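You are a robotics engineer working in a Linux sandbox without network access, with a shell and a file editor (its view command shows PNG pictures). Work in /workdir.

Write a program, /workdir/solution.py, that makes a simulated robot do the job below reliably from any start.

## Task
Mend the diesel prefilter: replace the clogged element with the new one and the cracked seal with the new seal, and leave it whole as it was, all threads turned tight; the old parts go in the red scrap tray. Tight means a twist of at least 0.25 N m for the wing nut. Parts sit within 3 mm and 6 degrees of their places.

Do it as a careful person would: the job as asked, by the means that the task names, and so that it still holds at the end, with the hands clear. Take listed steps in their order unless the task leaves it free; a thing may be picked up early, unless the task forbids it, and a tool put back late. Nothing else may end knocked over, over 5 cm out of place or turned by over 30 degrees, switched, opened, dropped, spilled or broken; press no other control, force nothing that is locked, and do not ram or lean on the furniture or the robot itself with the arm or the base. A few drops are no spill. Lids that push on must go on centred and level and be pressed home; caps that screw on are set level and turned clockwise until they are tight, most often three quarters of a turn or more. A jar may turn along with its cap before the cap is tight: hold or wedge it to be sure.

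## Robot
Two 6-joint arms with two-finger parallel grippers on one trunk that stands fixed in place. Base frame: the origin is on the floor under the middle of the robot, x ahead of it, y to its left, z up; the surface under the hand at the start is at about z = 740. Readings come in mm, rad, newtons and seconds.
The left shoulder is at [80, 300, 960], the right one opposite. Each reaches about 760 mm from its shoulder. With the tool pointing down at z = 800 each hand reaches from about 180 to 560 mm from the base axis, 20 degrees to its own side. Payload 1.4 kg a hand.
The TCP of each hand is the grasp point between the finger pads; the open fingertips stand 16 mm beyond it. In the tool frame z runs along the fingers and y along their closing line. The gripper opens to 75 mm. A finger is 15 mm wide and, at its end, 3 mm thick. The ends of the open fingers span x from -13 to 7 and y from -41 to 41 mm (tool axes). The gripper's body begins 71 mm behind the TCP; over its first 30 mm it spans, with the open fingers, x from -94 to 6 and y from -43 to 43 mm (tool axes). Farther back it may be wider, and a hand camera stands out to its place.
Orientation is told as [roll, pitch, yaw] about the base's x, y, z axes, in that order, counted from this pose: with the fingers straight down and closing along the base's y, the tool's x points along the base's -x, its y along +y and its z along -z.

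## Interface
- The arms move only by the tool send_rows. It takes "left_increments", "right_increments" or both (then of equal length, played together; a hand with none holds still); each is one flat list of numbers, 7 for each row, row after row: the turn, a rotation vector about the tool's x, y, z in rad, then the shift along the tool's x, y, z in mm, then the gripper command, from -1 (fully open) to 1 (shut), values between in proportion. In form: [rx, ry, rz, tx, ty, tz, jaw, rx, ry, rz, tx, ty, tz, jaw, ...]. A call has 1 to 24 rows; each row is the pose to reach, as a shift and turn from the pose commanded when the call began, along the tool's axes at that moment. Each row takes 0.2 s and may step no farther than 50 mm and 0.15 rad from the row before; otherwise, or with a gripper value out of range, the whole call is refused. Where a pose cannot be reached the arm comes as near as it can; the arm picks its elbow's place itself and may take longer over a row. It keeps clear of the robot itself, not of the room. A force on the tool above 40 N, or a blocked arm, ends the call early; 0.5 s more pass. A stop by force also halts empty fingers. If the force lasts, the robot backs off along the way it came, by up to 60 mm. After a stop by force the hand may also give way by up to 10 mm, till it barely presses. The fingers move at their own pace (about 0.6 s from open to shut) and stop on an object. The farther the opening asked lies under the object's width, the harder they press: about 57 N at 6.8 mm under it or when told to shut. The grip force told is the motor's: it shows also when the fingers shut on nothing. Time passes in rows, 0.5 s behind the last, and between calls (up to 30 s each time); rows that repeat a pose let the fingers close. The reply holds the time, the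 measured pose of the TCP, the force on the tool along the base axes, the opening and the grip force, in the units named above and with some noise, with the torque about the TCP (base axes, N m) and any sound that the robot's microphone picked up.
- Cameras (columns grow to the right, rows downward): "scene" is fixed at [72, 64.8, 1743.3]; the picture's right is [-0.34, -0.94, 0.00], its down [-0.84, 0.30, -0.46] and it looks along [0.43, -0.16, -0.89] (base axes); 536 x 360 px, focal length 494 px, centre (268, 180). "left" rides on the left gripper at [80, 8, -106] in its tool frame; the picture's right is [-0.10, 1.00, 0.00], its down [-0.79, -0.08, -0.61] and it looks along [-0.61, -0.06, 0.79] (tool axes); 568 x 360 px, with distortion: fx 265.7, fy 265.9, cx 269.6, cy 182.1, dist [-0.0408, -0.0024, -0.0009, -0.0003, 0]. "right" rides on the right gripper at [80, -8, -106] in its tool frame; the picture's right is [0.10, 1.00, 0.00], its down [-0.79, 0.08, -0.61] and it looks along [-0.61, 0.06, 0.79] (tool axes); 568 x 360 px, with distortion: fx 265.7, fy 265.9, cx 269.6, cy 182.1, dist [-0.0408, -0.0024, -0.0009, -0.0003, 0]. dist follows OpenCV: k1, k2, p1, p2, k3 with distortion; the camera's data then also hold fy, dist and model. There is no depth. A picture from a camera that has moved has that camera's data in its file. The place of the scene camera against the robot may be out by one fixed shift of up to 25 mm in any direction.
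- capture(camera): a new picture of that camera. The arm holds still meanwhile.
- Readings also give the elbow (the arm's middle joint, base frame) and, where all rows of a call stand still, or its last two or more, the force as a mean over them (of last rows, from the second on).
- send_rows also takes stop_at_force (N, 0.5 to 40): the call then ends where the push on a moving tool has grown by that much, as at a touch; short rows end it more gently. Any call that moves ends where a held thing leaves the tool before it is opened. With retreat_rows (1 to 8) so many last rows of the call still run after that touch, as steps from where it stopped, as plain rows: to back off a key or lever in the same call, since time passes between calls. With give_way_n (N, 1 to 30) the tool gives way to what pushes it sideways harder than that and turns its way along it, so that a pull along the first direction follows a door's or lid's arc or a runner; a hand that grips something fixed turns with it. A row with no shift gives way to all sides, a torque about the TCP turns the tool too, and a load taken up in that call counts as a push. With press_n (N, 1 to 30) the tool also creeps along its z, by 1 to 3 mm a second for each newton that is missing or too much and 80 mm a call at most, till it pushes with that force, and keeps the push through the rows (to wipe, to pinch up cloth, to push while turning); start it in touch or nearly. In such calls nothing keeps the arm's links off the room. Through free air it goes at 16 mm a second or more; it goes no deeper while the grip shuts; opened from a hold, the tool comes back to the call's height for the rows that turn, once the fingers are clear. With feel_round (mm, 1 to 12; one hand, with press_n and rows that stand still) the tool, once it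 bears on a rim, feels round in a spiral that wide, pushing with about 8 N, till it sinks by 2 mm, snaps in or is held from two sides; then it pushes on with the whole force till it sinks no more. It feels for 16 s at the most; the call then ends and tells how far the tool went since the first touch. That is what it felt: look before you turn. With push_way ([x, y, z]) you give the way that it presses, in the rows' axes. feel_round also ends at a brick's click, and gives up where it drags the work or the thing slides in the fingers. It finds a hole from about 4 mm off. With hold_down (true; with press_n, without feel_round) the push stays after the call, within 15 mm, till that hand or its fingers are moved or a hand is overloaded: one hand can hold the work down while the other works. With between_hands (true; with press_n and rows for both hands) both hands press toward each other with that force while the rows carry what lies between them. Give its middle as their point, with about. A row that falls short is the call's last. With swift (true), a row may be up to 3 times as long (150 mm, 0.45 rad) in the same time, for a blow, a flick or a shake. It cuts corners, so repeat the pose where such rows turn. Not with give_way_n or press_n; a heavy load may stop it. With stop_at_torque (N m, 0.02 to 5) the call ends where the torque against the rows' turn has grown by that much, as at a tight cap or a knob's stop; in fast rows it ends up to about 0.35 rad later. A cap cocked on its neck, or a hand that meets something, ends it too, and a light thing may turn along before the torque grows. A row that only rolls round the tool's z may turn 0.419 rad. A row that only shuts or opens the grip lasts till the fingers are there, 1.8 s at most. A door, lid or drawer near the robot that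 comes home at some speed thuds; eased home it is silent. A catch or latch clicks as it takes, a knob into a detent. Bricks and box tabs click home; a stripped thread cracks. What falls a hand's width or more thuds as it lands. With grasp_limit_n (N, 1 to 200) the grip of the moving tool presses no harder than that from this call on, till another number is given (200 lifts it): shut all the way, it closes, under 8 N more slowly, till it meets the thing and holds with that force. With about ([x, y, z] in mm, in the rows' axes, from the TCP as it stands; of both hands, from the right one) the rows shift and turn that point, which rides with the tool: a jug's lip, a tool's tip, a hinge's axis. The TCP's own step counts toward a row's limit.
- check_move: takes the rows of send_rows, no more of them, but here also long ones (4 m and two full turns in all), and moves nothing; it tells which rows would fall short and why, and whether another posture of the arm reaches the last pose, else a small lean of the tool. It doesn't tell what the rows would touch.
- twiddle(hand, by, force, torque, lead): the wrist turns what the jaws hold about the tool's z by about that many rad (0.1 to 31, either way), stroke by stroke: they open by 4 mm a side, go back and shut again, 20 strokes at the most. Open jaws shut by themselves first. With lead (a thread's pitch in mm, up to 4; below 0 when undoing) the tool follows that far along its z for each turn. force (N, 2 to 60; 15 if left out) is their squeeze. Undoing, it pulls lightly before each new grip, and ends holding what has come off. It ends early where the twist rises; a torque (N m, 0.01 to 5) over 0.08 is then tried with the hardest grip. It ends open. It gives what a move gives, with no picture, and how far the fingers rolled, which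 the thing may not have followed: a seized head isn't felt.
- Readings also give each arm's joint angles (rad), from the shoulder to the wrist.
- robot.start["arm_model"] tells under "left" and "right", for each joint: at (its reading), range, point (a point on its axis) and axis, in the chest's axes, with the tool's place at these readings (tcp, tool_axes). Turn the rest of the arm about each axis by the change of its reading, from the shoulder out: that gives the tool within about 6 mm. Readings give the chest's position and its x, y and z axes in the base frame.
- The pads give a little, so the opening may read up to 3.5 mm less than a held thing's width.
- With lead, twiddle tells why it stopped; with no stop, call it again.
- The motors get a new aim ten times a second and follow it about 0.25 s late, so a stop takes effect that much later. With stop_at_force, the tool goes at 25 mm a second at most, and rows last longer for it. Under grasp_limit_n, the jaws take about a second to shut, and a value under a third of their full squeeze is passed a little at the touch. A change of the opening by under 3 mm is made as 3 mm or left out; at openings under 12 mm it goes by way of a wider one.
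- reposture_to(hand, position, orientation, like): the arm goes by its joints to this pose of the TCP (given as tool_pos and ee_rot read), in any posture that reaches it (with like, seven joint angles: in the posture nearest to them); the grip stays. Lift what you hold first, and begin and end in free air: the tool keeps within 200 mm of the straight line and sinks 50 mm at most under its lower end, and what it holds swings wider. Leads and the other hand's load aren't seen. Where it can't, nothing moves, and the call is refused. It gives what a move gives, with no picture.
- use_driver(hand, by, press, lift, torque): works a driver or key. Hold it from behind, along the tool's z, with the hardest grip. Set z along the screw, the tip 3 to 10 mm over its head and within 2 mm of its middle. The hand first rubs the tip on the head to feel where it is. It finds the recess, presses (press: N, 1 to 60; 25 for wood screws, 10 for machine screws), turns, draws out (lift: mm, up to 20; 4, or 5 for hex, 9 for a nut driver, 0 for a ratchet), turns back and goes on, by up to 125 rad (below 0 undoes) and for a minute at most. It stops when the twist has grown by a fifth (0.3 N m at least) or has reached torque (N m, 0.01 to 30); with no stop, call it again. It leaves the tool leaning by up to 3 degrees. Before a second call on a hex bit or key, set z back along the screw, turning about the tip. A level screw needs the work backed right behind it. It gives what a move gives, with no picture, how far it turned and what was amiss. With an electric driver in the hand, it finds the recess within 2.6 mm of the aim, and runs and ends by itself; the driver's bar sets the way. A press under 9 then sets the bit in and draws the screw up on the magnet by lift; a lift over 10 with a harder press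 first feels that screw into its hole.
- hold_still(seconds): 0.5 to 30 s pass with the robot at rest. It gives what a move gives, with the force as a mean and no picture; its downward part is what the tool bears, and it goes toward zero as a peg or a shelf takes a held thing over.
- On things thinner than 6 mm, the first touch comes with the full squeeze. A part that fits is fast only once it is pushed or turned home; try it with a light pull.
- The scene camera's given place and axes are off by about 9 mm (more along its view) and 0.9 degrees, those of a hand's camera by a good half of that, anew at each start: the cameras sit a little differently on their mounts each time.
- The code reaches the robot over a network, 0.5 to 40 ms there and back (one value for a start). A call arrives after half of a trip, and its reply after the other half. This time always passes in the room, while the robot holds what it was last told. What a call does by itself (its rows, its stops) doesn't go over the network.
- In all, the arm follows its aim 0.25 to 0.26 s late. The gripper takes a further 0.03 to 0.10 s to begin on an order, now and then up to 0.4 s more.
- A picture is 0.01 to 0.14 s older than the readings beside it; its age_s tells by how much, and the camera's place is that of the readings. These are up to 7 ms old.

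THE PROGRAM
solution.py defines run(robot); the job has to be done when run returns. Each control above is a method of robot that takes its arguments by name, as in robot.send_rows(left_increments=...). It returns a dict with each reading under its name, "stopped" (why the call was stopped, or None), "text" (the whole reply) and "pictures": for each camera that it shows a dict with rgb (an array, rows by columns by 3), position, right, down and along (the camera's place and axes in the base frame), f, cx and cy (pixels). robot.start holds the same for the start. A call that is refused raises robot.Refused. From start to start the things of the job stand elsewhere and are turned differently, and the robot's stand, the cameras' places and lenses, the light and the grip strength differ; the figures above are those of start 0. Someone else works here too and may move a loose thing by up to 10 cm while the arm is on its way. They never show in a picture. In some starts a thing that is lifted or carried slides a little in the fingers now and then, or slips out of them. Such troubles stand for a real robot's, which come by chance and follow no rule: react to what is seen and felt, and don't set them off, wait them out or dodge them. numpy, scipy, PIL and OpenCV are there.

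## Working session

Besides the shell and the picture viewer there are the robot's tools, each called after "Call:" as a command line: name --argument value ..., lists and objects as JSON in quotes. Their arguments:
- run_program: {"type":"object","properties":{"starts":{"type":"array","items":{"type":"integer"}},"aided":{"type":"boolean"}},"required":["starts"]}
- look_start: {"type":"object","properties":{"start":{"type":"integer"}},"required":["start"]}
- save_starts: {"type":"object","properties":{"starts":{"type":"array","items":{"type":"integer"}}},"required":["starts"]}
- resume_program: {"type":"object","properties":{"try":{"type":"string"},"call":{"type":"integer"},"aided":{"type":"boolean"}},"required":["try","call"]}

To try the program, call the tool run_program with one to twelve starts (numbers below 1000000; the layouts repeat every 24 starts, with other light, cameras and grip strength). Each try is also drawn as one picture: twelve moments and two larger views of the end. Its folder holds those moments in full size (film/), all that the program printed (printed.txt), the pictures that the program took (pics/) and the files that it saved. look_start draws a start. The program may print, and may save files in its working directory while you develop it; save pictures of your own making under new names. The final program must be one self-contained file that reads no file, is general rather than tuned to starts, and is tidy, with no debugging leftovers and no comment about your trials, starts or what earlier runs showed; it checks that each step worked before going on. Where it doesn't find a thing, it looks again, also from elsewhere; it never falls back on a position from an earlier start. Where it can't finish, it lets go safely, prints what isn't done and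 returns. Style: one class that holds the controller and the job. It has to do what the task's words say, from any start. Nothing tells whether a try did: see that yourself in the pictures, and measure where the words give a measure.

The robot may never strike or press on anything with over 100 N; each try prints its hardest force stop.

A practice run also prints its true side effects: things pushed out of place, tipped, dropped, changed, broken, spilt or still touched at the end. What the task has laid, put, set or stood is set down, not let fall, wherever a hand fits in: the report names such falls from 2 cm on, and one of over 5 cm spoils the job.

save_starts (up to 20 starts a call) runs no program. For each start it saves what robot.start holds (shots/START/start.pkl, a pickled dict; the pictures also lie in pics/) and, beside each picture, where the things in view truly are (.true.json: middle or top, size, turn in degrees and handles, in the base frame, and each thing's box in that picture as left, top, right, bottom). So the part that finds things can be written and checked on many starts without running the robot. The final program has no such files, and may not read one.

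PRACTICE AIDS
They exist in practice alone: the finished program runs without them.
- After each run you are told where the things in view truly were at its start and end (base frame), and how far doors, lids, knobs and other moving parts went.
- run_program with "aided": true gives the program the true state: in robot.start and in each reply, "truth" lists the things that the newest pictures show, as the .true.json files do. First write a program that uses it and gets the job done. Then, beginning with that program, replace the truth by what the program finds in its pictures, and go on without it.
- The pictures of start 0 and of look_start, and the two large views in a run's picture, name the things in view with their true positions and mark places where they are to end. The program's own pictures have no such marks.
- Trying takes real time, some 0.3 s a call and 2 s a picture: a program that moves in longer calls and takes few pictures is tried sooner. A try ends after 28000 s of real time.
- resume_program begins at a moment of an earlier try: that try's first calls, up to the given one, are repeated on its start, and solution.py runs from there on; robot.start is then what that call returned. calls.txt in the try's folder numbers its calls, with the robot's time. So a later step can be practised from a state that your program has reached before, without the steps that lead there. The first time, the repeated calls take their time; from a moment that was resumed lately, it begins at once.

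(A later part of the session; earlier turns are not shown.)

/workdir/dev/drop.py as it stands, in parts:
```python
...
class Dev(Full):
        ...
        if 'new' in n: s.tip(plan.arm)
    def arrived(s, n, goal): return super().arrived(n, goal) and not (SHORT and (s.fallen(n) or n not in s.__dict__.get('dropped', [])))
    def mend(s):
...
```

Call:
run_program --starts '[165,166,167,168,169,170,171,172]' --aided true

```text
start 165: the program ran to its end; ended at 487 s after 314 calls; force stops 1, the hardest at 45 N; side effects: pf bowl is still touched; picture: runs/048_start165/film.png
truly, at the start (base frame, mm): new seal middle [323.0, -180.0, 755.0], turned -51.0 degrees; new element middle [521.0, -103.0, 770.0], turned -171.0 degrees; element collar middle [450.0, -50.0, 872.0], turned -90.0 degrees; filter bowl middle [450.0, -50.0, 842.0], turned -90.0 degrees; wing nut middle [450.0, -50.0, 899.0], turned -90.0 degrees; clogged element middle [450.0, -50.0, 833.0], turned -90.0 degrees; cracked seal middle [450.0, -50.0, 793.0], turned -90.0 degrees; scrap top [450.0, 220.0, 744.0], turned -90.0 degrees; red scrap tray middle [450.0, 220.0, 755.0], turned -90.0 degrees; seal rest middle [323.0, -180.0, 746.0], turned -51.0 degrees; leaflet middle [673.0, -9.0, 873.0], turned -87.0 degrees
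truly, at the end (base frame, mm): new seal middle [323.0, -180.0, 755.0], turned -51.0 degrees; new element middle [521.0, -103.0, 770.0], turned -171.0 degrees; filter bowl middle [450.0, -49.0, 842.0], turned -64.0 degrees; wing nut middle [450.0, -50.0, 900.0], turned -14.0 degrees; clogged element middle [450.0, -50.0, 833.0], turned -90.0 degrees; cracked seal middle [450.0, -50.0, 793.0], turned -90.0 degrees; scrap top [450.0, 220.0, 744.0], turned -90.0 degrees; seal rest middle [323.0, -180.0, 746.0], turned -51.0 degrees; leaflet middle [673.0, -9.0, 873.0], turned -87.0 degrees; red scrap tray middle [450.0, 220.0, 755.0], turned -90.0 degrees
t=487 Setback: the nut is not on the stud | Setback: the nut is not on the stud | Setback: the nut is not on the stud | Setback: the nut is not on the stud | Setback: the nut is not on the stud | Setback: the nut is not on the stud | Setback: the nut is not on the stud | Setback: the nut is not on the stud | Setback: the nut has slipped out of the fingers | Setback: the nut is nowhere to be seen | Setba

start 166: the program ran to its end; ended at 411 s after 289 calls; force stops 0; side effects: none; picture: runs/048_start166/film.png
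truly, at the start (base frame, mm): new seal middle [299.0, -80.0, 755.0], turned -85.0 degrees; new element middle [386.0, -62.0, 770.0], turned 20.0 degrees; element collar middle [400.0, 50.0, 872.0], turned -90.0 degrees; filter bowl middle [400.0, 50.0, 842.0], turned -90.0 degrees; wing nut middle [400.0, 50.0, 899.0], turned -90.0 degrees; clogged element middle [400.0, 50.0, 833.0], turned -90.0 degrees; cracked seal middle [400.0, 50.0, 793.0], turned -90.0 degrees; scrap top [400.0, 320.0, 744.0], turned -90.0 degrees; red scrap tray middle [400.0, 320.0, 755.0], turned -90.0 degrees; seal rest middle [299.0, -80.0, 746.0], turned -85.0 degrees; leaflet middle [670.0, -60.0, 873.0], turned -81.0 degrees
truly, at the end (base frame, mm): new seal middle [299.0, -80.0, 755.0], turned -85.0 degrees; new element middle [392.0, -59.0, 761.0], turned -58.0 degrees; element collar middle [400.0, 50.0, 872.0], turned -90.0 degrees; filter bowl middle [400.0, 50.0, 842.0], turned -90.0 degrees; wing nut middle [400.0, 50.0, 899.0], turned -91.0 degrees; clogged element middle [400.0, 50.0, 833.0], turned -90.0 degrees; cracked seal middle [400.0, 50.0, 793.0], turned -90.0 degrees; seal rest middle [299.0, -80.0, 746.0], turned -85.0 degrees; leaflet middle [670.0, -60.0, 873.0], turned -81.0 degrees; red scrap tray middle [400.0, 320.0, 755.0], turned -90.0 degrees
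t=411 Setback: the nut is not on the stud | Setback: the nut is not on the stud | Setback: the nut is not on the stud | Setback: the nut is not on the stud | Setback: the nut is not on the stud | Setback: the nut is not on the stud | Setback: the nut is not on the stud | Setback: the nut is not on the stud | Setback: the nut has slipped out of the fingers | Setback: the nut has slipped out of the finger

start 167: the program ran to its end; ended at 531 s after 352 calls; force stops 1, the hardest at 40 N; side effects: none; picture: runs/048_start167/film.png
truly, at the start (base frame, mm): new seal middle [434.0, -236.0, 755.0], turned -71.0 degrees; new element middle [529.0, -236.0, 770.0], turned 93.0 degrees; filter bowl middle [400.0, -50.0, 842.0], turned -90.0 degrees; wing nut middle [400.0, -50.0, 899.0], turned -90.0 degrees; clogged element middle [400.0, -50.0, 833.0], turned -90.0 degrees; cracked seal middle [400.0, -50.0, 793.0], turned -90.0 degrees; scrap top [400.0, 220.0, 744.0], turned -90.0 degrees; seal rest middle [434.0, -236.0, 746.0], turned -71.0 degrees; red scrap tray middle [400.0, 220.0, 755.0], turned -90.0 degrees; leaflet middle [697.0, -74.0, 873.0], turned -100.0 degrees
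truly, at the end (base frame, mm): new seal middle [434.0, -236.0, 755.0], turned -71.0 degrees; new element middle [523.0, -224.0, 761.0], turned 12.0 degrees; element collar middle [400.0, -50.0, 872.0], turned -90.0 degrees; filter bowl middle [400.0, -50.0, 842.0], turned -90.0 degrees; wing nut middle [400.0, -50.0, 899.0], turned -89.0 degrees; clogged element middle [400.0, -50.0, 833.0], turned -90.0 degrees; cracked seal middle [400.0, -50.0, 793.0], turned -90.0 degrees; scrap top [400.0, 220.0, 744.0], turned -90.0 degrees; seal rest middle [434.0, -236.0, 746.0], turned -71.0 degrees; leaflet middle [697.0, -74.0, 873.0], turned -100.0 degrees; red scrap tray middle [400.0, 220.0, 755.0], turned -90.0 degrees
t=531 Setback: the nut is not on the stud | Setback: the nut is not on the stud | Setback: the nut is not on the stud | Setback: the nut is not on the stud | Setback: the nut is not on the stud | Setback: the nut is not on the stud | Setback: the nut is not on the stud | Setback: the nut is not on the stud | Setback: the nut has slipped out of the fingers | Setback: the nut has slipped out of the finger

start 168: the program ran to its end; ended at 574 s after 389 calls; force stops 0; side effects: none; picture: runs/048_start168/film.png
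truly, at the start (base frame, mm): new seal middle [472.0, -271.0, 755.0], turned -96.0 degrees; new element middle [381.0, -235.0, 770.0], turned 101.0 degrees; filter bowl middle [500.0, -150.0, 842.0], turned -90.0 degrees; wing nut middle [500.0, -150.0, 899.0], turned -90.0 degrees; clogged element middle [500.0, -150.0, 833.0], turned -90.0 degrees; cracked seal middle [500.0, -150.0, 793.0], turned -90.0 degrees; scrap top [500.0, 120.0, 744.0], turned -90.0 degrees; seal rest middle [472.0, -271.0, 746.0], turned -96.0 degrees; red scrap tray middle [500.0, 120.0, 755.0], turned -90.0 degrees; leaflet middle [735.0, -116.0, 873.0], turned -79.0 degrees
truly, at the end (base frame, mm): new seal middle [472.0, -271.0, 755.0], turned -96.0 degrees; new element middle [400.0, -225.0, 761.0], turned -160.0 degrees; element collar middle [500.0, -150.0, 872.0], turned -90.0 degrees; filter bowl middle [500.0, -150.0, 842.0], turned -90.0 degrees; wing nut middle [500.0, -150.0, 899.0], turned -98.0 degrees; clogged element middle [500.0, -150.0, 833.0], turned -90.0 degrees; cracked seal middle [500.0, -150.0, 793.0], turned -90.0 degrees; scrap top [500.0, 120.0, 744.0], turned -90.0 degrees; seal rest middle [472.0, -271.0, 746.0], turned -96.0 degrees; leaflet middle [735.0, -116.0, 873.0], turned -79.0 degrees; red scrap tray middle [500.0, 120.0, 755.0], turned -90.0 degrees
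t=574 Setback: the nut is not on the stud | Setback: the nut is not on the stud | Setback: the nut is not on the stud | Setback: the nut is not on the stud | Setback: the nut is not on the stud | Setback: the nut is not on the stud | Setback: the nut is not on the stud | Setback: the nut is not on the stud | Setback: the nut has slipped out of the fingers | Setback: the nut is nowhere to be seen | Setba

start 169: the program ran to its end; ended at 443 s after 304 calls; force stops 1, the hardest at 40 N; side effects: none; picture: runs/048_start169/film.png
truly, at the start (base frame, mm): new seal middle [419.0, -300.0, 755.0], turned -125.0 degrees; new element middle [442.0, -158.0, 770.0], turned 75.0 degrees; filter bowl middle [400.0, -50.0, 842.0], turned -90.0 degrees; wing nut middle [400.0, -50.0, 899.0], turned -90.0 degrees; clogged element middle [400.0, -50.0, 833.0], turned -90.0 degrees; cracked seal middle [400.0, -50.0, 793.0], turned -90.0 degrees; scrap top [400.0, 220.0, 744.0], turned -90.0 degrees; seal rest middle [419.0, -300.0, 746.0], turned -125.0 degrees; red scrap tray middle [400.0, 220.0, 755.0], turned -90.0 degrees; leaflet middle [666.0, -55.0, 873.0], turned -91.0 degrees
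truly, at the end (base frame, mm): new seal middle [419.0, -300.0, 755.0], turned -125.0 degrees; new element middle [390.0, -168.0, 770.0], turned 75.0 degrees; element collar middle [400.0, -50.0, 872.0], turned -90.0 degrees; filter bowl middle [400.0, -50.0, 842.0], turned -90.0 degrees; wing nut middle [400.0, -50.0, 899.0], turned -89.0 degrees; clogged element middle [400.0, -50.0, 833.0], turned -90.0 degrees; cracked seal middle [400.0, -50.0, 793.0], turned -90.0 degrees; scrap top [400.0, 220.0, 744.0], turned -90.0 degrees; seal rest middle [419.0, -300.0, 746.0], turned -125.0 degrees; leaflet middle [666.0, -55.0, 873.0], turned -91.0 degrees; red scrap tray middle [400.0, 220.0, 755.0], turned -90.0 degrees
t=443 Setback: the nut is not on the stud | Setback: the nut is not on the stud | Setback: the nut is not on the stud | Setback: the nut is not on the stud | Setback: the nut is not on the stud | Setback: the nut is not on the stud | Setback: the nut is not on the stud | Setback: the nut is not on the stud | Setback: the nut has slipped out of the fingers | Setback: the nut has slipped out of the finger

start 170: the program ran to its end; ended at 799 s after 537 calls; force stops 1, the hardest at 40 N; side effects: none; picture: runs/048_start170/film.png
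truly, at the start (base frame, mm): new seal middle [486.0, -179.0, 755.0], turned -99.0 degrees; new element middle [475.0, 150.0, 770.0], turned -39.0 degrees; filter bowl middle [450.0, 50.0, 842.0], turned -90.0 degrees; wing nut middle [450.0, 50.0, 899.0], turned -90.0 degrees; clogged element middle [450.0, 50.0, 833.0], turned -90.0 degrees; cracked seal middle [450.0, 50.0, 793.0], turned -90.0 degrees; scrap top [450.0, 320.0, 744.0], turned -90.0 degrees; red scrap tray middle [450.0, 320.0, 755.0], turned -90.0 degrees; seal rest middle [486.0, -179.0, 746.0], turned -99.0 degrees; leaflet middle [675.0, 84.0, 873.0], turned -102.0 degrees
truly, at the end (base frame, mm): new seal middle [486.0, -179.0, 755.0], turned -99.0 degrees; new element middle [554.0, 158.0, 761.0], turned 134.0 degrees; filter bowl middle [450.0, 50.0, 842.0], turned -90.0 degrees; wing nut middle [450.0, 50.0, 899.0], turned -100.0 degrees; clogged element middle [450.0, 50.0, 833.0], turned -90.0 degrees; cracked seal middle [450.0, 50.0, 793.0], turned -90.0 degrees; scrap top [450.0, 320.0, 744.0], turned -90.0 degrees; red scrap tray middle [450.0, 320.0, 755.0], turned -90.0 degrees; leaflet middle [675.0, 84.0, 873.0], turned -102.0 degrees; seal rest middle [486.0, -179.0, 746.0], turned -99.0 degrees
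t=799 Setback: the nut is not on the stud | Setback: the nut is not on the stud | Setback: the nut is not on the stud | Setback: the nut is not on the stud | Setback: the nut is not on the stud | Setback: the nut is not on the stud | Setback: the nut is not on the stud | Setback: the nut is not on the stud | Setback: the nut has slipped out of the fingers | Setback: the nut is nowhere to be seen | Setba

start 171: the program ran to its end; ended at 455 s after 311 calls; force stops 0; side effects: none; picture: runs/048_start171/film.png
truly, at the start (base frame, mm): new seal middle [270.0, -262.0, 755.0], turned -112.0 degrees; new element middle [286.0, -176.0, 770.0], turned 70.0 degrees; element collar middle [400.0, -100.0, 872.0], turned -90.0 degrees; filter bowl middle [400.0, -100.0, 842.0], turned -90.0 degrees; wing nut middle [400.0, -100.0, 899.0], turned -90.0 degrees; clogged element middle [400.0, -100.0, 833.0], turned -90.0 degrees; cracked seal middle [400.0, -100.0, 793.0], turned -90.0 degrees; scrap top [400.0, 170.0, 744.0], turned -90.0 degrees; red scrap tray middle [400.0, 170.0, 755.0], turned -90.0 degrees; seal rest middle [270.0, -262.0, 746.0], turned -112.0 degrees; leaflet middle [652.0, -167.0, 873.0], turned -74.0 degrees
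truly, at the end (base frame, mm): new seal middle [270.0, -262.0, 755.0], turned -112.0 degrees; new element middle [344.0, -215.0, 761.0], turned 49.0 degrees; element collar middle [400.0, -100.0, 872.0], turned -90.0 degrees; filter bowl middle [399.0, -101.0, 842.0], turned -87.0 degrees; wing nut middle [400.0, -100.0, 900.0], turned -69.0 degrees; clogged element middle [400.0, -100.0, 833.0], turned -90.0 degrees; cracked seal middle [400.0, -100.0, 793.0], turned -89.0 degrees; scrap top [400.0, 170.0, 744.0], turned -90.0 degrees; seal rest middle [270.0, -262.0, 746.0], turned -112.0 degrees; leaflet middle [652.0, -167.0, 873.0], turned -74.0 degrees; red scrap tray middle [400.0, 170.0, 755.0], turned -90.0 degrees
t=455 Setback: the nut is not on the stud | Setback: the nut is not on the stud | Setback: the nut is not on the stud | Setback: the nut is not on the stud | Setback: the nut is not on the stud | Setback: the nut is not on the stud | Setback: the nut is not on the stud | Setback: the nut is not on the stud | Setback: the nut has slipped out of the fingers | Setback: the nut has slipped out of the finger

start 172: the program ran to its end; ended at 389 s after 274 calls; force stops 1, the hardest at 41 N; side effects: none; picture: runs/048_start172/film.png
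truly, at the start (base frame, mm): new seal middle [246.0, -221.0, 755.0], turned -63.0 degrees; new element middle [356.0, -201.0, 770.0], turned -28.0 degrees; element collar middle [400.0, -100.0, 872.0], turned -90.0 degrees; filter bowl middle [400.0, -100.0, 842.0], turned -90.0 degrees; wing nut middle [400.0, -100.0, 899.0], turned -90.0 degrees; clogged element middle [400.0, -100.0, 833.0], turned -90.0 degrees; cracked seal middle [400.0, -100.0, 793.0], turned -90.0 degrees; scrap top [400.0, 170.0, 744.0], turned -90.0 degrees; red scrap tray middle [400.0, 170.0, 755.0], turned -90.0 degrees; seal rest middle [246.0, -221.0, 746.0], turned -63.0 degrees; leaflet middle [689.0, 24.0, 873.0], turned -98.0 degrees
truly, at the end (base frame, mm): new seal middle [246.0, -221.0, 755.0], turned -63.0 degrees; new element middle [365.0, -237.0, 770.0], turned -56.0 degrees; element collar middle [400.0, -100.0, 872.0], turned -90.0 degrees; filter bowl middle [400.0, -100.0, 842.0], turned -90.0 degrees; wing nut middle [400.0, -100.0, 899.0], turned -90.0 degrees; clogged element middle [400.0, -100.0, 833.0], turned -90.0 degrees; cracked seal middle [400.0, -100.0, 793.0], turned -90.0 degrees; scrap top [400.0, 170.0, 744.0], turned -90.0 degrees; seal rest middle [246.0, -221.0, 746.0], turned -63.0 degrees; red scrap tray middle [400.0, 170.0, 755.0], turned -90.0 degrees; leaflet middle [689.0, 24.0, 873.0], turned -98.0 degrees
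t=389 Setback: the nut is not on the stud | Setback: the nut is not on the stud | Setback: the nut is not on the stud | Setback: the nut is not on the stud | Setback: the nut is not on the stud | Setback: the nut is not on the stud | Setback: the nut is not on the stud | Setback: the nut is not on the stud | Setback: the nut has slipped out of the fingers | Setback: the nut has slipped out of the finger
```

```bash
cd /workdir; head -30 runs/048_start166/trace.txt | cut -c1-200; diff src_046/45_find.py src/45_find.py | grep -n -A25 'measure_on_stud' | head -60
```

```text
0 t0 == STEP survey
4 t6 head left True shift 14.9
7 t8 head left True shift 10.3
10 t11 head left True shift 3.0
16 t18 head left True shift 2.1
30 t38 head right True shift 39.2
33 t41 head right True shift 18.2
36 t44 head right True shift 5.2
39 t48 head right True shift 1.9
51 t61 spot leaflet True at [ 272.9 -108.4  132.7] lean 0 err [2.9 1.6 0.2] tilt 0
51 t61 spot tray True at [ -0.1 270.2  15.7] lean 0 err [-0.1  0.2  0.7] tilt 0
51 t61 spot new element True at [ -14.2 -112.1   29.7] lean 0 err [-0.2 -0.1 -0.3] tilt 0
51 t61 spot new seal True at [-100.6 -129.9   14.8] lean 0 err [ 0.4  0.1 -0.2] tilt 0
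51 t61 == STEP unscrew
55 t75 head left False shift 0.0
55 t75 onstud nut True [0.89 0.91 59] at [ -0.3  -0.  160. ] lean 0 err [-0.3 -0.   0.5] tilt 0 yawerr 1
58 t78 onstud nut True [0.86 0.98 60] at [ -0.2  -0.1 159.8] lean 0 err [-0.2 -0.1  0.3] tilt 0 yawerr 0
61 t84 onstud nut True [0.77 0.80 55] at [ -0.1   0.2 160.5] lean 0 err [-0.1  0.2  1. ] tilt 0 yawerr -0
Setback: the nut is not on the stud
64 t87 head left False shift 0.0
64 t87 onstud nut True [0.88 0.92 60] at [ -0.2   0.  160. ] lean 0 err [-0.2  0.   0.5] tilt 0 yawerr 1
67 t90 onstud nut True [0.85 0.98 63] at [ -0.2  -0.  160. ] lean 0 err [-0.2 -0.   0.5] tilt 0 yawerr 1
70 t95 onstud nut True [0.78 0.84 58] at [ -0.    0.3 160.5] lean 0 err [-0.   0.3  1. ] tilt 0 yawerr -0
Setback: the nut is not on the stud
73 t99 head left False shift 0.0
73 t99 onstud nut True [0.91 0.92 60] at [ -0.1   0.1 159.8] lean 0 err [-0.1  0.1  0.3] tilt 0 yawerr 0
76 t102 onstud nut True [0.83 0.98 60] at [ -0.3   0.1 159.9] lean 0 err [-0.3  0.1  0.4] tilt 0 yawerr -0
79 t108 onstud nut True [0.76 0.75 52] at [  0.1   2.1 163.1] lean 1 err [0.1 2.1 3.6] tilt 0 yawerr -0
Setback: the nut is not on the stud
82 t111 head left False shift 0.0
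```

```bash
cd /workdir; sed -i "s/and not (SHORT and (s.fallen/and not (SHORT and goal == 'bench' and (s.fallen/" dev/drop.py; dev/mk full.py drop.py; grep -h -A40 '== STEP new element' runs/048_start166/trace.txt | cut -c1-170 | head -40; for d in runs/048_*; do echo $d; grep -A400 '== STEP new element' $d/trace.txt | grep -E 'Setback|Not done|TIP|PICK' | cut -c1-100; done
```

```text
275 t388 == STEP new element
278 t394 head left False shift 0.0
278 t394 measure new element True [0.80 0.98 94] at [ -14.2 -112.7   30. ] lean 0 err [-0.2 -0.7 -0. ] tilt 0
278 t394 PICK new element left grip 0 cost 4.0
281 t399 measure new element True [0.70 0.86 83] at [ -14.9 -112.3   30.1] lean 1 err [-0.9 -0.3  0.1] tilt 0
287 t407 picked 39.1
288 t409 TIP new element ang 0.9
Setback: the new element was tipped out
runs/048_start165
Setback: there is no free way for the hand
runs/048_start166
278 t394 PICK new element left grip 0 cost 4.0
288 t409 TIP new element ang 0.9
Setback: the new element was tipped out
runs/048_start167
342 t515 PICK new element right grip 0 cost 3.0
351 t529 TIP new element ang 0.8
Setback: the new element was tipped out
runs/048_start168
377 t553 PICK new element right grip 0 cost 3.0
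388 t573 TIP new element ang 1.0
Setback: the new element was tipped out
runs/048_start169
299 t431 PICK new element right grip 0 cost 3.7
Setback: the new element or something near it has moved
runs/048_start170
526 t783 PICK new element left grip 0 cost 3.0
536 t797 TIP new element ang 0.7
Setback: the new element was tipped out
runs/048_start171
301 t436 PICK new element right grip 0 cost 2.5
310 t454 TIP new element ang 0.7
Setback: the new element was tipped out
runs/048_start172
265 t374 PICK new element right grip 0 cost 2.2
273 t387 TIP new element ang 0.7
Setback: the new element was tipped out
```

Call:
run_program --starts '[165,166,167,168,169,170,171,172]' --aided true

```text
start 165: the program ran to its end; ended at 469 s after 272 calls; force stops 0; side effects: none; picture: runs/049_start165/film.png
truly, at the start (base frame, mm): new seal middle [323.0, -180.0, 755.0], turned -51.0 degrees; new element middle [521.0, -103.0, 770.0], turned -171.0 degrees; element collar middle [450.0, -50.0, 872.0], turned -90.0 degrees; filter bowl middle [450.0, -50.0, 842.0], turned -90.0 degrees; wing nut middle [450.0, -50.0, 899.0], turned -90.0 degrees; clogged element middle [450.0, -50.0, 833.0], turned -90.0 degrees; cracked seal middle [450.0, -50.0, 793.0], turned -90.0 degrees; scrap top [450.0, 220.0, 744.0], turned -90.0 degrees; red scrap tray middle [450.0, 220.0, 755.0], turned -90.0 degrees; seal rest middle [323.0, -180.0, 746.0], turned -51.0 degrees; leaflet middle [673.0, -9.0, 873.0], turned -87.0 degrees
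truly, at the end (base frame, mm): new seal middle [323.0, -180.0, 755.0], turned -51.0 degrees; new element middle [540.0, -111.0, 761.0], turned -139.0 degrees; element collar middle [298.0, 64.0, 749.0], turned 163.0 degrees; filter bowl middle [471.0, -273.0, 786.0], turned 8.0 degrees; wing nut middle [295.0, -45.0, 752.0], turned -10.0 degrees; clogged element middle [450.0, -50.0, 833.0], turned -90.0 degrees; cracked seal middle [450.0, -50.0, 793.0], turned -90.0 degrees; scrap top [450.0, 220.0, 744.0], turned -90.0 degrees; leaflet middle [673.0, -9.0, 873.0], turned -87.0 degrees; seal rest middle [323.0, -180.0, 746.0], turned -51.0 degrees; red scrap tray middle [450.0, 220.0, 755.0], turned -90.0 degrees
t=469 Setback: the nut was tipped out | Setback: the bowl was tipped out | Setback: the collar was tipped out | Setback: the new element was tipped out | Setback: no hand can get at the new element | Setback: no hand can get at the new element | Setback: no hand can get at the new element | Not done new element

start 166: the program ran to its end; ended at 616 s after 323 calls; force stops 0; side effects: pf collar is still touched; picture: runs/049_start166/film.png
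truly, at the start (base frame, mm): new seal middle [299.0, -80.0, 755.0], turned -85.0 degrees; new element middle [386.0, -62.0, 770.0], turned 20.0 degrees; element collar middle [400.0, 50.0, 872.0], turned -90.0 degrees; filter bowl middle [400.0, 50.0, 842.0], turned -90.0 degrees; wing nut middle [400.0, 50.0, 899.0], turned -90.0 degrees; clogged element middle [400.0, 50.0, 833.0], turned -90.0 degrees; cracked seal middle [400.0, 50.0, 793.0], turned -90.0 degrees; scrap top [400.0, 320.0, 744.0], turned -90.0 degrees; red scrap tray middle [400.0, 320.0, 755.0], turned -90.0 degrees; seal rest middle [299.0, -80.0, 746.0], turned -85.0 degrees; leaflet middle [670.0, -60.0, 873.0], turned -81.0 degrees
truly, at the end (base frame, mm): new seal middle [299.0, -80.0, 755.0], turned -85.0 degrees; new element middle [386.0, -62.0, 770.0], turned 20.0 degrees; element collar middle [277.0, 72.0, 805.0], turned -8.0 degrees; filter bowl middle [283.0, 90.0, 768.0], turned -35.0 degrees; wing nut middle [248.0, 30.0, 752.0], turned 175.0 degrees; clogged element middle [400.0, 50.0, 833.0], turned -90.0 degrees; cracked seal middle [400.0, 50.0, 793.0], turned -90.0 degrees; seal rest middle [299.0, -80.0, 746.0], turned -85.0 degrees; red scrap tray middle [400.0, 320.0, 755.0], turned -90.0 degrees; leaflet middle [670.0, -60.0, 873.0], turned -81.0 degrees
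t=612 Setback: the nut was tipped out | Setback: the bowl was tipped out | Setback: the bowl is nowhere to be seen | Setback: the bowl is nowhere to be seen | Setback: the bowl is nowhere to be seen | Not done bowl | Setback: the collar was tipped out | Setback: row 1 steps farther than a row can; nothing moved | Setback: row 1 steps farther than a row can; nothing moved | Setback: row 1 steps farther t

start 167: the program ran to its end; ended at 1054 s after 683 calls; force stops 0; side effects: none; picture: runs/049_start167/film.png
truly, at the start (base frame, mm): new seal middle [434.0, -236.0, 755.0], turned -71.0 degrees; new element middle [529.0, -236.0, 770.0], turned 93.0 degrees; filter bowl middle [400.0, -50.0, 842.0], turned -90.0 degrees; wing nut middle [400.0, -50.0, 899.0], turned -90.0 degrees; clogged element middle [400.0, -50.0, 833.0], turned -90.0 degrees; cracked seal middle [400.0, -50.0, 793.0], turned -90.0 degrees; scrap top [400.0, 220.0, 744.0], turned -90.0 degrees; seal rest middle [434.0, -236.0, 746.0], turned -71.0 degrees; red scrap tray middle [400.0, 220.0, 755.0], turned -90.0 degrees; leaflet middle [697.0, -74.0, 873.0], turned -100.0 degrees
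truly, at the end (base frame, mm): new seal middle [422.0, -232.0, 755.0], turned -70.0 degrees; new element middle [539.0, -220.0, 770.0], turned 70.0 degrees; element collar middle [267.0, 98.0, 749.0], turned 112.0 degrees; filter bowl middle [310.0, -336.0, 768.0], turned -6.0 degrees; wing nut middle [334.0, -234.0, 752.0], turned -42.0 degrees; clogged element middle [400.0, -50.0, 833.0], turned -90.0 degrees; cracked seal middle [400.0, -50.0, 793.0], turned -90.0 degrees; scrap top [400.0, 220.0, 744.0], turned -90.0 degrees; seal rest middle [423.0, -232.0, 746.0], turned -71.0 degrees; leaflet middle [697.0, -74.0, 873.0], turned -100.0 degrees; red scrap tray middle [400.0, 220.0, 755.0], turned -90.0 degrees
t=1054 Setback: the nut was tipped out | Setback: the fingers did not get hold of the nut | Setback: the bowl was tipped out | Setback: the bowl is nowhere to be seen | Setback: the bowl is nowhere to be seen | Setback: the bowl is nowhere to be seen | Not done bowl | Setback: the collar was tipped out | Setback: the collar does not stay where it is put | Setback: the new element was tipped out

start 168: the program ran to its end; ended at 680 s after 445 calls; force stops 0; side effects: none; picture: runs/049_start168/film.png
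truly, at the start (base frame, mm): new seal middle [472.0, -271.0, 755.0], turned -96.0 degrees; new element middle [381.0, -235.0, 770.0], turned 101.0 degrees; filter bowl middle [500.0, -150.0, 842.0], turned -90.0 degrees; wing nut middle [500.0, -150.0, 899.0], turned -90.0 degrees; clogged element middle [500.0, -150.0, 833.0], turned -90.0 degrees; cracked seal middle [500.0, -150.0, 793.0], turned -90.0 degrees; scrap top [500.0, 120.0, 744.0], turned -90.0 degrees; seal rest middle [472.0, -271.0, 746.0], turned -96.0 degrees; red scrap tray middle [500.0, 120.0, 755.0], turned -90.0 degrees; leaflet middle [735.0, -116.0, 873.0], turned -79.0 degrees
truly, at the end (base frame, mm): new seal middle [472.0, -271.0, 755.0], turned -96.0 degrees; new element middle [334.0, -240.0, 770.0], turned -62.0 degrees; element collar middle [453.0, -363.0, 749.0], turned 0.0 degrees; filter bowl middle [309.0, 44.0, 786.0], turned 87.0 degrees; wing nut middle [362.0, -137.0, 749.0], turned -164.0 degrees; clogged element middle [500.0, -150.0, 833.0], turned -90.0 degrees; cracked seal middle [500.0, -150.0, 793.0], turned -90.0 degrees; scrap top [500.0, 120.0, 744.0], turned -90.0 degrees; seal rest middle [472.0, -271.0, 746.0], turned -96.0 degrees; red scrap tray middle [500.0, 120.0, 755.0], turned -90.0 degrees; leaflet middle [735.0, -116.0, 873.0], turned -79.0 degrees
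t=680 Setback: the nut was tipped out | Setback: the fingers did not get hold of the nut | Setback: the fingers did not get hold of the nut | Setback: the fingers did not get hold of the nut | Not done nut | Setback: the bowl was tipped out | Setback: the collar was tipped out | Setback: the collar or something near it has moved | Setback: the collar does not stay where it is put | Setback: the new elem

start 169: the program ran to its end; ended at 549 s after 332 calls; force stops 0; side effects: none; picture: runs/049_start169/film.png
truly, at the start (base frame, mm): new seal middle [419.0, -300.0, 755.0], turned -125.0 degrees; new element middle [442.0, -158.0, 770.0], turned 75.0 degrees; filter bowl middle [400.0, -50.0, 842.0], turned -90.0 degrees; wing nut middle [400.0, -50.0, 899.0], turned -90.0 degrees; clogged element middle [400.0, -50.0, 833.0], turned -90.0 degrees; cracked seal middle [400.0, -50.0, 793.0], turned -90.0 degrees; scrap top [400.0, 220.0, 744.0], turned -90.0 degrees; seal rest middle [419.0, -300.0, 746.0], turned -125.0 degrees; red scrap tray middle [400.0, 220.0, 755.0], turned -90.0 degrees; leaflet middle [666.0, -55.0, 873.0], turned -91.0 degrees
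truly, at the end (base frame, mm): new seal middle [419.0, -300.0, 755.0], turned -125.0 degrees; new element middle [422.0, -415.0, 761.0], turned 109.0 degrees; element collar middle [321.0, -326.0, 749.0], turned 70.0 degrees; filter bowl middle [375.0, -167.0, 786.0], turned 43.0 degrees; wing nut middle [242.0, 82.0, 749.0], turned 0.0 degrees; clogged element middle [400.0, -50.0, 833.0], turned -90.0 degrees; cracked seal middle [400.0, -50.0, 793.0], turned -90.0 degrees; scrap top [400.0, 220.0, 744.0], turned -90.0 degrees; seal rest middle [419.0, -300.0, 746.0], turned -125.0 degrees; red scrap tray middle [400.0, 220.0, 755.0], turned -90.0 degrees; leaflet middle [666.0, -55.0, 873.0], turned -91.0 degrees
t=549 Setback: the nut has slipped out of the fingers | Setback: no hand can get at the nut | Setback: the nut was tipped out | Setback: a move was stopped: out of reach | Not done nut | Setback: the bowl was tipped out | Setback: the collar was tipped out | Setback: the new element was tipped out | Setback: the new element or something near it has moved | Setback: no hand can get at the new element | S

start 170: the program ran to its end; ended at 494 s after 291 calls; force stops 0; side effects: none; picture: runs/049_start170/film.png
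truly, at the start (base frame, mm): new seal middle [486.0, -179.0, 755.0], turned -99.0 degrees; new element middle [475.0, 150.0, 770.0], turned -39.0 degrees; filter bowl middle [450.0, 50.0, 842.0], turned -90.0 degrees; wing nut middle [450.0, 50.0, 899.0], turned -90.0 degrees; clogged element middle [450.0, 50.0, 833.0], turned -90.0 degrees; cracked seal middle [450.0, 50.0, 793.0], turned -90.0 degrees; scrap top [450.0, 320.0, 744.0], turned -90.0 degrees; red scrap tray middle [450.0, 320.0, 755.0], turned -90.0 degrees; seal rest middle [486.0, -179.0, 746.0], turned -99.0 degrees; leaflet middle [675.0, 84.0, 873.0], turned -102.0 degrees
truly, at the end (base frame, mm): new seal middle [486.0, -179.0, 755.0], turned -99.0 degrees; new element middle [489.0, 123.0, 767.0], turned -20.0 degrees; element collar middle [313.0, 195.0, 749.0], turned -133.0 degrees; filter bowl middle [280.0, -116.0, 768.0], turned 120.0 degrees; wing nut middle [301.0, 62.0, 752.0], turned -132.0 degrees; clogged element middle [450.0, 50.0, 833.0], turned -90.0 degrees; cracked seal middle [450.0, 50.0, 793.0], turned -90.0 degrees; scrap top [450.0, 320.0, 744.0], turned -90.0 degrees; red scrap tray middle [450.0, 320.0, 755.0], turned -90.0 degrees; leaflet middle [675.0, 84.0, 873.0], turned -102.0 degrees; seal rest middle [486.0, -179.0, 746.0], turned -99.0 degrees
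t=494 Setback: the nut was tipped out | Setback: the bowl was tipped out | Setback: the bowl or something near it has moved | Setback: the bowl or something near it has moved | Setback: the bowl or something near it has moved | Not done bowl | Setback: the collar was tipped out | Setback: a move was stopped: stopped in row 3 (left hand): the arm was | Setback: the new element was tipped out | Setback: n

start 171: the program ran to its end; ended at 635 s after 383 calls; force stops 0; side effects: none; picture: runs/049_start171/film.png
truly, at the start (base frame, mm): new seal middle [270.0, -262.0, 755.0], turned -112.0 degrees; new element middle [286.0, -176.0, 770.0], turned 70.0 degrees; element collar middle [400.0, -100.0, 872.0], turned -90.0 degrees; filter bowl middle [400.0, -100.0, 842.0], turned -90.0 degrees; wing nut middle [400.0, -100.0, 899.0], turned -90.0 degrees; clogged element middle [400.0, -100.0, 833.0], turned -90.0 degrees; cracked seal middle [400.0, -100.0, 793.0], turned -90.0 degrees; scrap top [400.0, 170.0, 744.0], turned -90.0 degrees; red scrap tray middle [400.0, 170.0, 755.0], turned -90.0 degrees; seal rest middle [270.0, -262.0, 746.0], turned -112.0 degrees; leaflet middle [652.0, -167.0, 873.0], turned -74.0 degrees
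truly, at the end (base frame, mm): new seal middle [268.0, -262.0, 755.0], turned -111.0 degrees; new element middle [259.0, 24.0, 770.0], turned -130.0 degrees; filter bowl middle [398.0, -418.0, 786.0], turned 25.0 degrees; wing nut middle [407.0, -279.0, 752.0], turned -155.0 degrees; clogged element middle [400.0, -100.0, 833.0], turned -90.0 degrees; cracked seal middle [400.0, -100.0, 793.0], turned -90.0 degrees; scrap top [400.0, 170.0, 744.0], turned -90.0 degrees; red scrap tray middle [400.0, 170.0, 755.0], turned -90.0 degrees; seal rest middle [269.0, -262.0, 746.0], turned -112.0 degrees; leaflet middle [652.0, -167.0, 873.0], turned -74.0 degrees
t=635 Setback: the nut was tipped out | Setback: the nut has slipped out of the fingers | Setback: the bowl was tipped out | Setback: the collar was tipped out | Setback: the new element was tipped out | Setback: the new element or something near it has moved

start 172: the program ran to its end; ended at 437 s after 253 calls; force stops 0; side effects: none; picture: runs/049_start172/film.png
truly, at the start (base frame, mm): new seal middle [246.0, -221.0, 755.0], turned -63.0 degrees; new element middle [356.0, -201.0, 770.0], turned -28.0 degrees; element collar middle [400.0, -100.0, 872.0], turned -90.0 degrees; filter bowl middle [400.0, -100.0, 842.0], turned -90.0 degrees; wing nut middle [400.0, -100.0, 899.0], turned -90.0 degrees; clogged element middle [400.0, -100.0, 833.0], turned -90.0 degrees; cracked seal middle [400.0, -100.0, 793.0], turned -90.0 degrees; scrap top [400.0, 170.0, 744.0], turned -90.0 degrees; red scrap tray middle [400.0, 170.0, 755.0], turned -90.0 degrees; seal rest middle [246.0, -221.0, 746.0], turned -63.0 degrees; leaflet middle [689.0, 24.0, 873.0], turned -98.0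 degrees
truly, at the end (base frame, mm): new seal middle [246.0, -221.0, 755.0], turned -63.0 degrees; new element middle [251.0, 21.0, 770.0], turned -179.0 degrees; element collar middle [469.0, -377.0, 749.0], turned 44.0 degrees; filter bowl middle [331.0, -411.0, 786.0], turned 86.0 degrees; wing nut middle [422.0, -270.0, 752.0], turned -91.0 degrees; clogged element middle [400.0, -100.0, 833.0], turned -90.0 degrees; cracked seal middle [400.0, -100.0, 793.0], turned -90.0 degrees; scrap top [400.0, 170.0, 744.0], turned -90.0 degrees; seal rest middle [246.0, -221.0, 746.0], turned -63.0 degrees; red scrap tray middle [400.0, 170.0, 755.0], turned -90.0 degrees
t=436 Setback: the nut was tipped out | Setback: the bowl was tipped out | Setback: the collar was tipped out | Setback: the new element was tipped out
```

```bash
cd /workdir; for s in 165 166 169; do echo "#### $s"; sed -n '/== STEP nut/,$p' runs/049_start$s/trace.txt | grep -v -E 'head (left|right)|settle FAILED' | cut -c1-150 | head -48; done
```

```text
#### 165
105 t188 == STEP nut
108 t193 load nut [0.71 0.95 60] change 0.5 0 open 45.1 at [-157.    -5.3   55.5] lean 0 err [-2.  -0.3  2. ] tilt 0 yawerr 1
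109 t195 TIP nut ang 0.8
Setback: the nut was tipped out
113 t201 spot nut True at [-154.9    6.3   11.5] lean 0 err [ 0.1  1.3 -0. ] tilt 0 yawerr 1
116 t205 measure nut True [0.92 0.83 55] at [-155.     5.6   11. ] lean 0 err [-0.   0.6 -0.5] tilt 0 yawerr 0
116 t205 == STEP bowl
119 t209 onstud bowl True [0.93 0.85 70] at [  0.   -0.2 102.5] lean 0 err [ 0.  -0.2  0.5] tilt 0
119 t209 PICK bowl right grip 0 cost 4.1
126 t221 picked 54.4
130 t232 load bowl [0.68 0.92 57] change 0.7 0 open 54.4 at [  15.9 -207.6   91.9] lean 0 err [-2.1 -1.6 -0.1] tilt 0
131 t235 TIP bowl ang 0.9
Setback: the bowl was tipped out
136 t244 spot bowl False 
139 t250 spot bowl False 
142 t255 spot bowl False 
145 t261 spot bowl False 
148 t268 spot bowl False 
151 t272 spot bowl False 
155 t281 spot bowl False 
158 t284 spot bowl False 
162 t292 spot bowl False 
165 t298 spot bowl False 
168 t304 spot bowl False 
171 t312 spot bowl False 
174 t316 spot bowl True at [ 109.6 -258.8   27.8] lean 90 err [-1.4 -0.8 -0.2] tilt 90
177 t321 measure bowl True [0.42 0.69 90] at [ 110.1 -259.    27.8] lean 89 err [-0.9 -1.  -0.2] tilt 90
177 t321 PICK bowl right grip 6 cost 3.1
180 t326 measure bowl True [0.71 0.72 76] at [ 108.6 -259.6   27.2] lean 89 err [-2.4 -1.6 -0.8] tilt 90
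184 t332 picked 54.8
188 t341 load bowl [0.52 0.74 76] change 1.4 0 open 54.8 at [  10.9 -223.1   87.6] lean 1 err [-2.1 -1.1  2.1] tilt 1
191 t345 let go bowl off [ 4.6 -0.   2.1] F [-0.7 -0.1  3.3]
198 t352 measure bowl True [0.86 1.00 62] at [  20.4 -223.5   46.6] lean 0 err [-0.6 -0.5  0.6] tilt 0
198 t352 == STEP collar
201 t356 onstud collar True [0.60 0.85 57] at [ -0.2  -0.3 134.3] lean 0 err [-0.2 -0.3  1.8] tilt 0
201 t356 PICK collar right grip 0 cost 3.6
209 t368 picked 22.6
212 t373 load collar [0.35 0.85 56] change 0.1 0 open 22.6 at [-150.   114.8   55.4] lean 0 err [-1.  -1.2  1.4] tilt 0
213 t375 TIP collar ang 0.7
Setback: the collar was tipped out
217 t383 spot collar False 
220 t387 spot collar False 
223 t391 spot collar True at [-79.4  29.6   9.4] lean 0 err [-0.4  0.6 -0.1] tilt 0
226 t396 measure collar True [0.80 0.99 76] at [-78.4  29.3   9.5] lean 0 err [0.6 0.3 0. ] tilt 0
226 t396 PICK collar right grip 0 cost 3.3
229 t401 measure collar True [0.83 0.94 81] at [-79.   28.8   9.8] lean 0 err [-0.  -0.2  0.3] tilt 0
234 t408 picked 22.6
238 t417 load collar [0.41 0.88 58] change 0.4 1 open 22.6 at [-151.8  114.3   54.8] lean 1 err [-0.8  0.3 -0.2] tilt 0
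#### 166
102 t192 == STEP nut
106 t199 load nut [0.66 0.93 56] change 0.7 1 open 44.9 at [-152.7  -19.8   57.4] lean 0 err [-0.7  0.2  1.4] tilt 0 yawerr 2
106 t199 TIP nut ang 0.2
Setback: the nut was tipped out
110 t206 spot nut True at [-152.2  -21.1   10.7] lean 0 err [-0.2 -1.1 -0.8] tilt 0 yawerr 2
113 t210 measure nut True [0.86 0.76 50] at [-151.3  -21.3   11. ] lean 0 err [ 0.7 -1.3 -0.5] tilt 0 yawerr -0
113 t210 == STEP bowl
116 t213 onstud bowl True [0.80 0.93 76] at [ -0.5   0.7 103.7] lean 0 err [-0.5  0.7  1.7] tilt 0
116 t213 PICK bowl left grip 0 cost 7.1
125 t228 picked 54.5
129 t238 load bowl [0.70 1.00 62] change 2.0 1 open 54.5 at [-144.    99.7   90.6] lean 2 err [-0.   0.7  2.1] tilt 1
130 t240 TIP bowl ang 0.8
Setback: the bowl was tipped out
134 t248 spot bowl False 
137 t254 spot bowl False 
140 t258 spot bowl False 
143 t263 spot bowl False 
146 t270 spot bowl False 
149 t275 spot bowl False 
152 t280 spot bowl False 
157 t291 spot bowl False 
160 t299 spot bowl False 
164 t310 spot bowl False 
167 t314 spot bowl False 
170 t320 spot bowl False 
173 t326 spot bowl True at [-45.5  87.   44. ] lean 0 err [89.5 22.  16. ] tilt 90
176 t331 measure bowl False [0.72 0.47 29] at [-45.5  87.   44. ] lean 0 err [89.5 22.  16. ] tilt 90
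176 t331 spot bowl False 
179 t336 measure bowl False [0.55 0.52 32] at [-45.5  87.   44. ] lean 0 err [89.5 22.  16. ] tilt 90
179 t336 spot bowl False 
182 t342 measure bowl False [0.52 0.35 22] at [-45.5  87.   44. ] lean 0 err [89.5 22.  16. ] tilt 90
182 t342 spot bowl False 
185 t347 spot bowl False 
Setback: the bowl is nowhere to be seen
188 t353 spot bowl False 
191 t359 spot bowl False 
194 t365 spot bowl False 
197 t373 spot bowl False 
200 t380 spot bowl False 
203 t387 spot bowl False 
207 t392 spot bowl False 
210 t396 spot bowl False 
213 t403 spot bowl False 
216 t409 spot bowl False 
219 t415 spot bowl False 
222 t421 spot bowl False 
226 t431 spot bowl False 
229 t439 spot bowl False 
#### 169
100 t184 == STEP nut
101 t186 !! stopped in row 4 (right hand): the held thing left the tool; the commanded pose  heard: thud @ bring_over/travel/follow_route
Setback: the nut has slipped out of the fingers
104 t190 onstud nut False [-0.24 0.20 13] at [  0.    0.  159.5] lean 0 err [ 163.  -113.   150.5] tilt 90 yawerr -36
104 t190 spot nut False 
107 t195 spot nut False 
110 t201 spot nut False 
113 t206 spot nut False 
116 t209 spot nut False 
119 t215 spot nut False 
122 t219 spot nut False 
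126 t223 spot nut False 
129 t226 spot nut False 
132 t232 spot nut False 
135 t236 spot nut False 
138 t241 spot nut False 
141 t247 spot nut False 
144 t252 spot nut False 
147 t257 spot nut True at [-164.2  111.6    7.9] lean 90 err [-1.2 -1.4 -1.1] tilt 90 yawerr 47
150 t262 measure nut True [0.73 0.70 35] at [-163.3  113.6    8.6] lean 90 err [-0.3  0.6 -0.4] tilt 90 yawerr 50
Setback: no hand can get at the nut
153 t264 measure nut True [0.73 0.74 37] at [-163.2  114.3    9. ] lean 90 err [-0.2  1.3  0. ] tilt 90 yawerr 50
153 t264 PICK nut left grip 10 cost 21.7
156 t270 measure nut True [0.74 0.77 37] at [-164.5  113.9   11.1] lean 90 err [-1.5  0.9  2.1] tilt 90 yawerr -3
160 t275 picked 44.4
164 t283 load nut [0.03 0.94 45] change 0.8 0 open 44.4 at [-132.8  147.8   52.3] lean 90 err [-1.8  1.8  1.8] tilt 90 yawerr 23
165 t285 TIP nut ang 0.9
Setback: the nut was tipped out
169 t291 spot nut True at [-156.6  130.4    9.8] lean 128 err [ 1.4 -1.6  0.8] tilt 90 yawerr -48
172 t295 measure nut True [0.80 0.63 32] at [-160.1  130.4   11.2] lean 128 err [-2.1 -1.6  2.2] tilt 90 yawerr -49
172 t295 PICK nut left grip 11 cost 15.2
176 t303 measure nut True [0.80 0.67 34] at [-158.3  131.9   15.1] lean 109 err [-0.3 -0.1  6.1] tilt 90 yawerr -31
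177 t304 !!  left hand out of reach, approached as far as the arm can: row 3 (row 3: joint 6 at its end (1 is at the shoulder); short by 8.0 mm and 0.
Setback: a move was stopped: out of reach
Not done nut
180 t307 == STEP bowl
183 t313 onstud bowl True [0.71 0.85 70] at [ -0.3   0.1 101.8] lean 0 err [-0.3  0.1 -0.2] tilt 0
183 t313 PICK bowl right grip 0 cost 5.1
193 t334 picked 54.4
197 t344 load bowl [0.76 0.85 53] change 0.5 0 open 54.4 at [-103.5 -176.5   91.5] lean 0 err [-0.5 -0.5 -1. ] tilt 0
198 t346 TIP bowl ang 0.8
Setback: the bowl was tipped out
203 t355 spot bowl True at [ -86.  -135.2   46.8] lean 0 err [-0.   1.8  0.8] tilt 0
206 t360 measure bowl True [0.89 1.00 62] at [ -86.1 -136.2   47. ] lean 1 err [-0.1  0.8  1. ] tilt 0
206 t360 == STEP collar
209 t363 onstud collar True [0.45 0.90 60] at [ -0.5  -0.2 134.6] lean 0 err [-0.5 -0.2  2.1] tilt 0
209 t363 PICK collar right grip 0 cost 3.9
217 t375 picked 22.4
```

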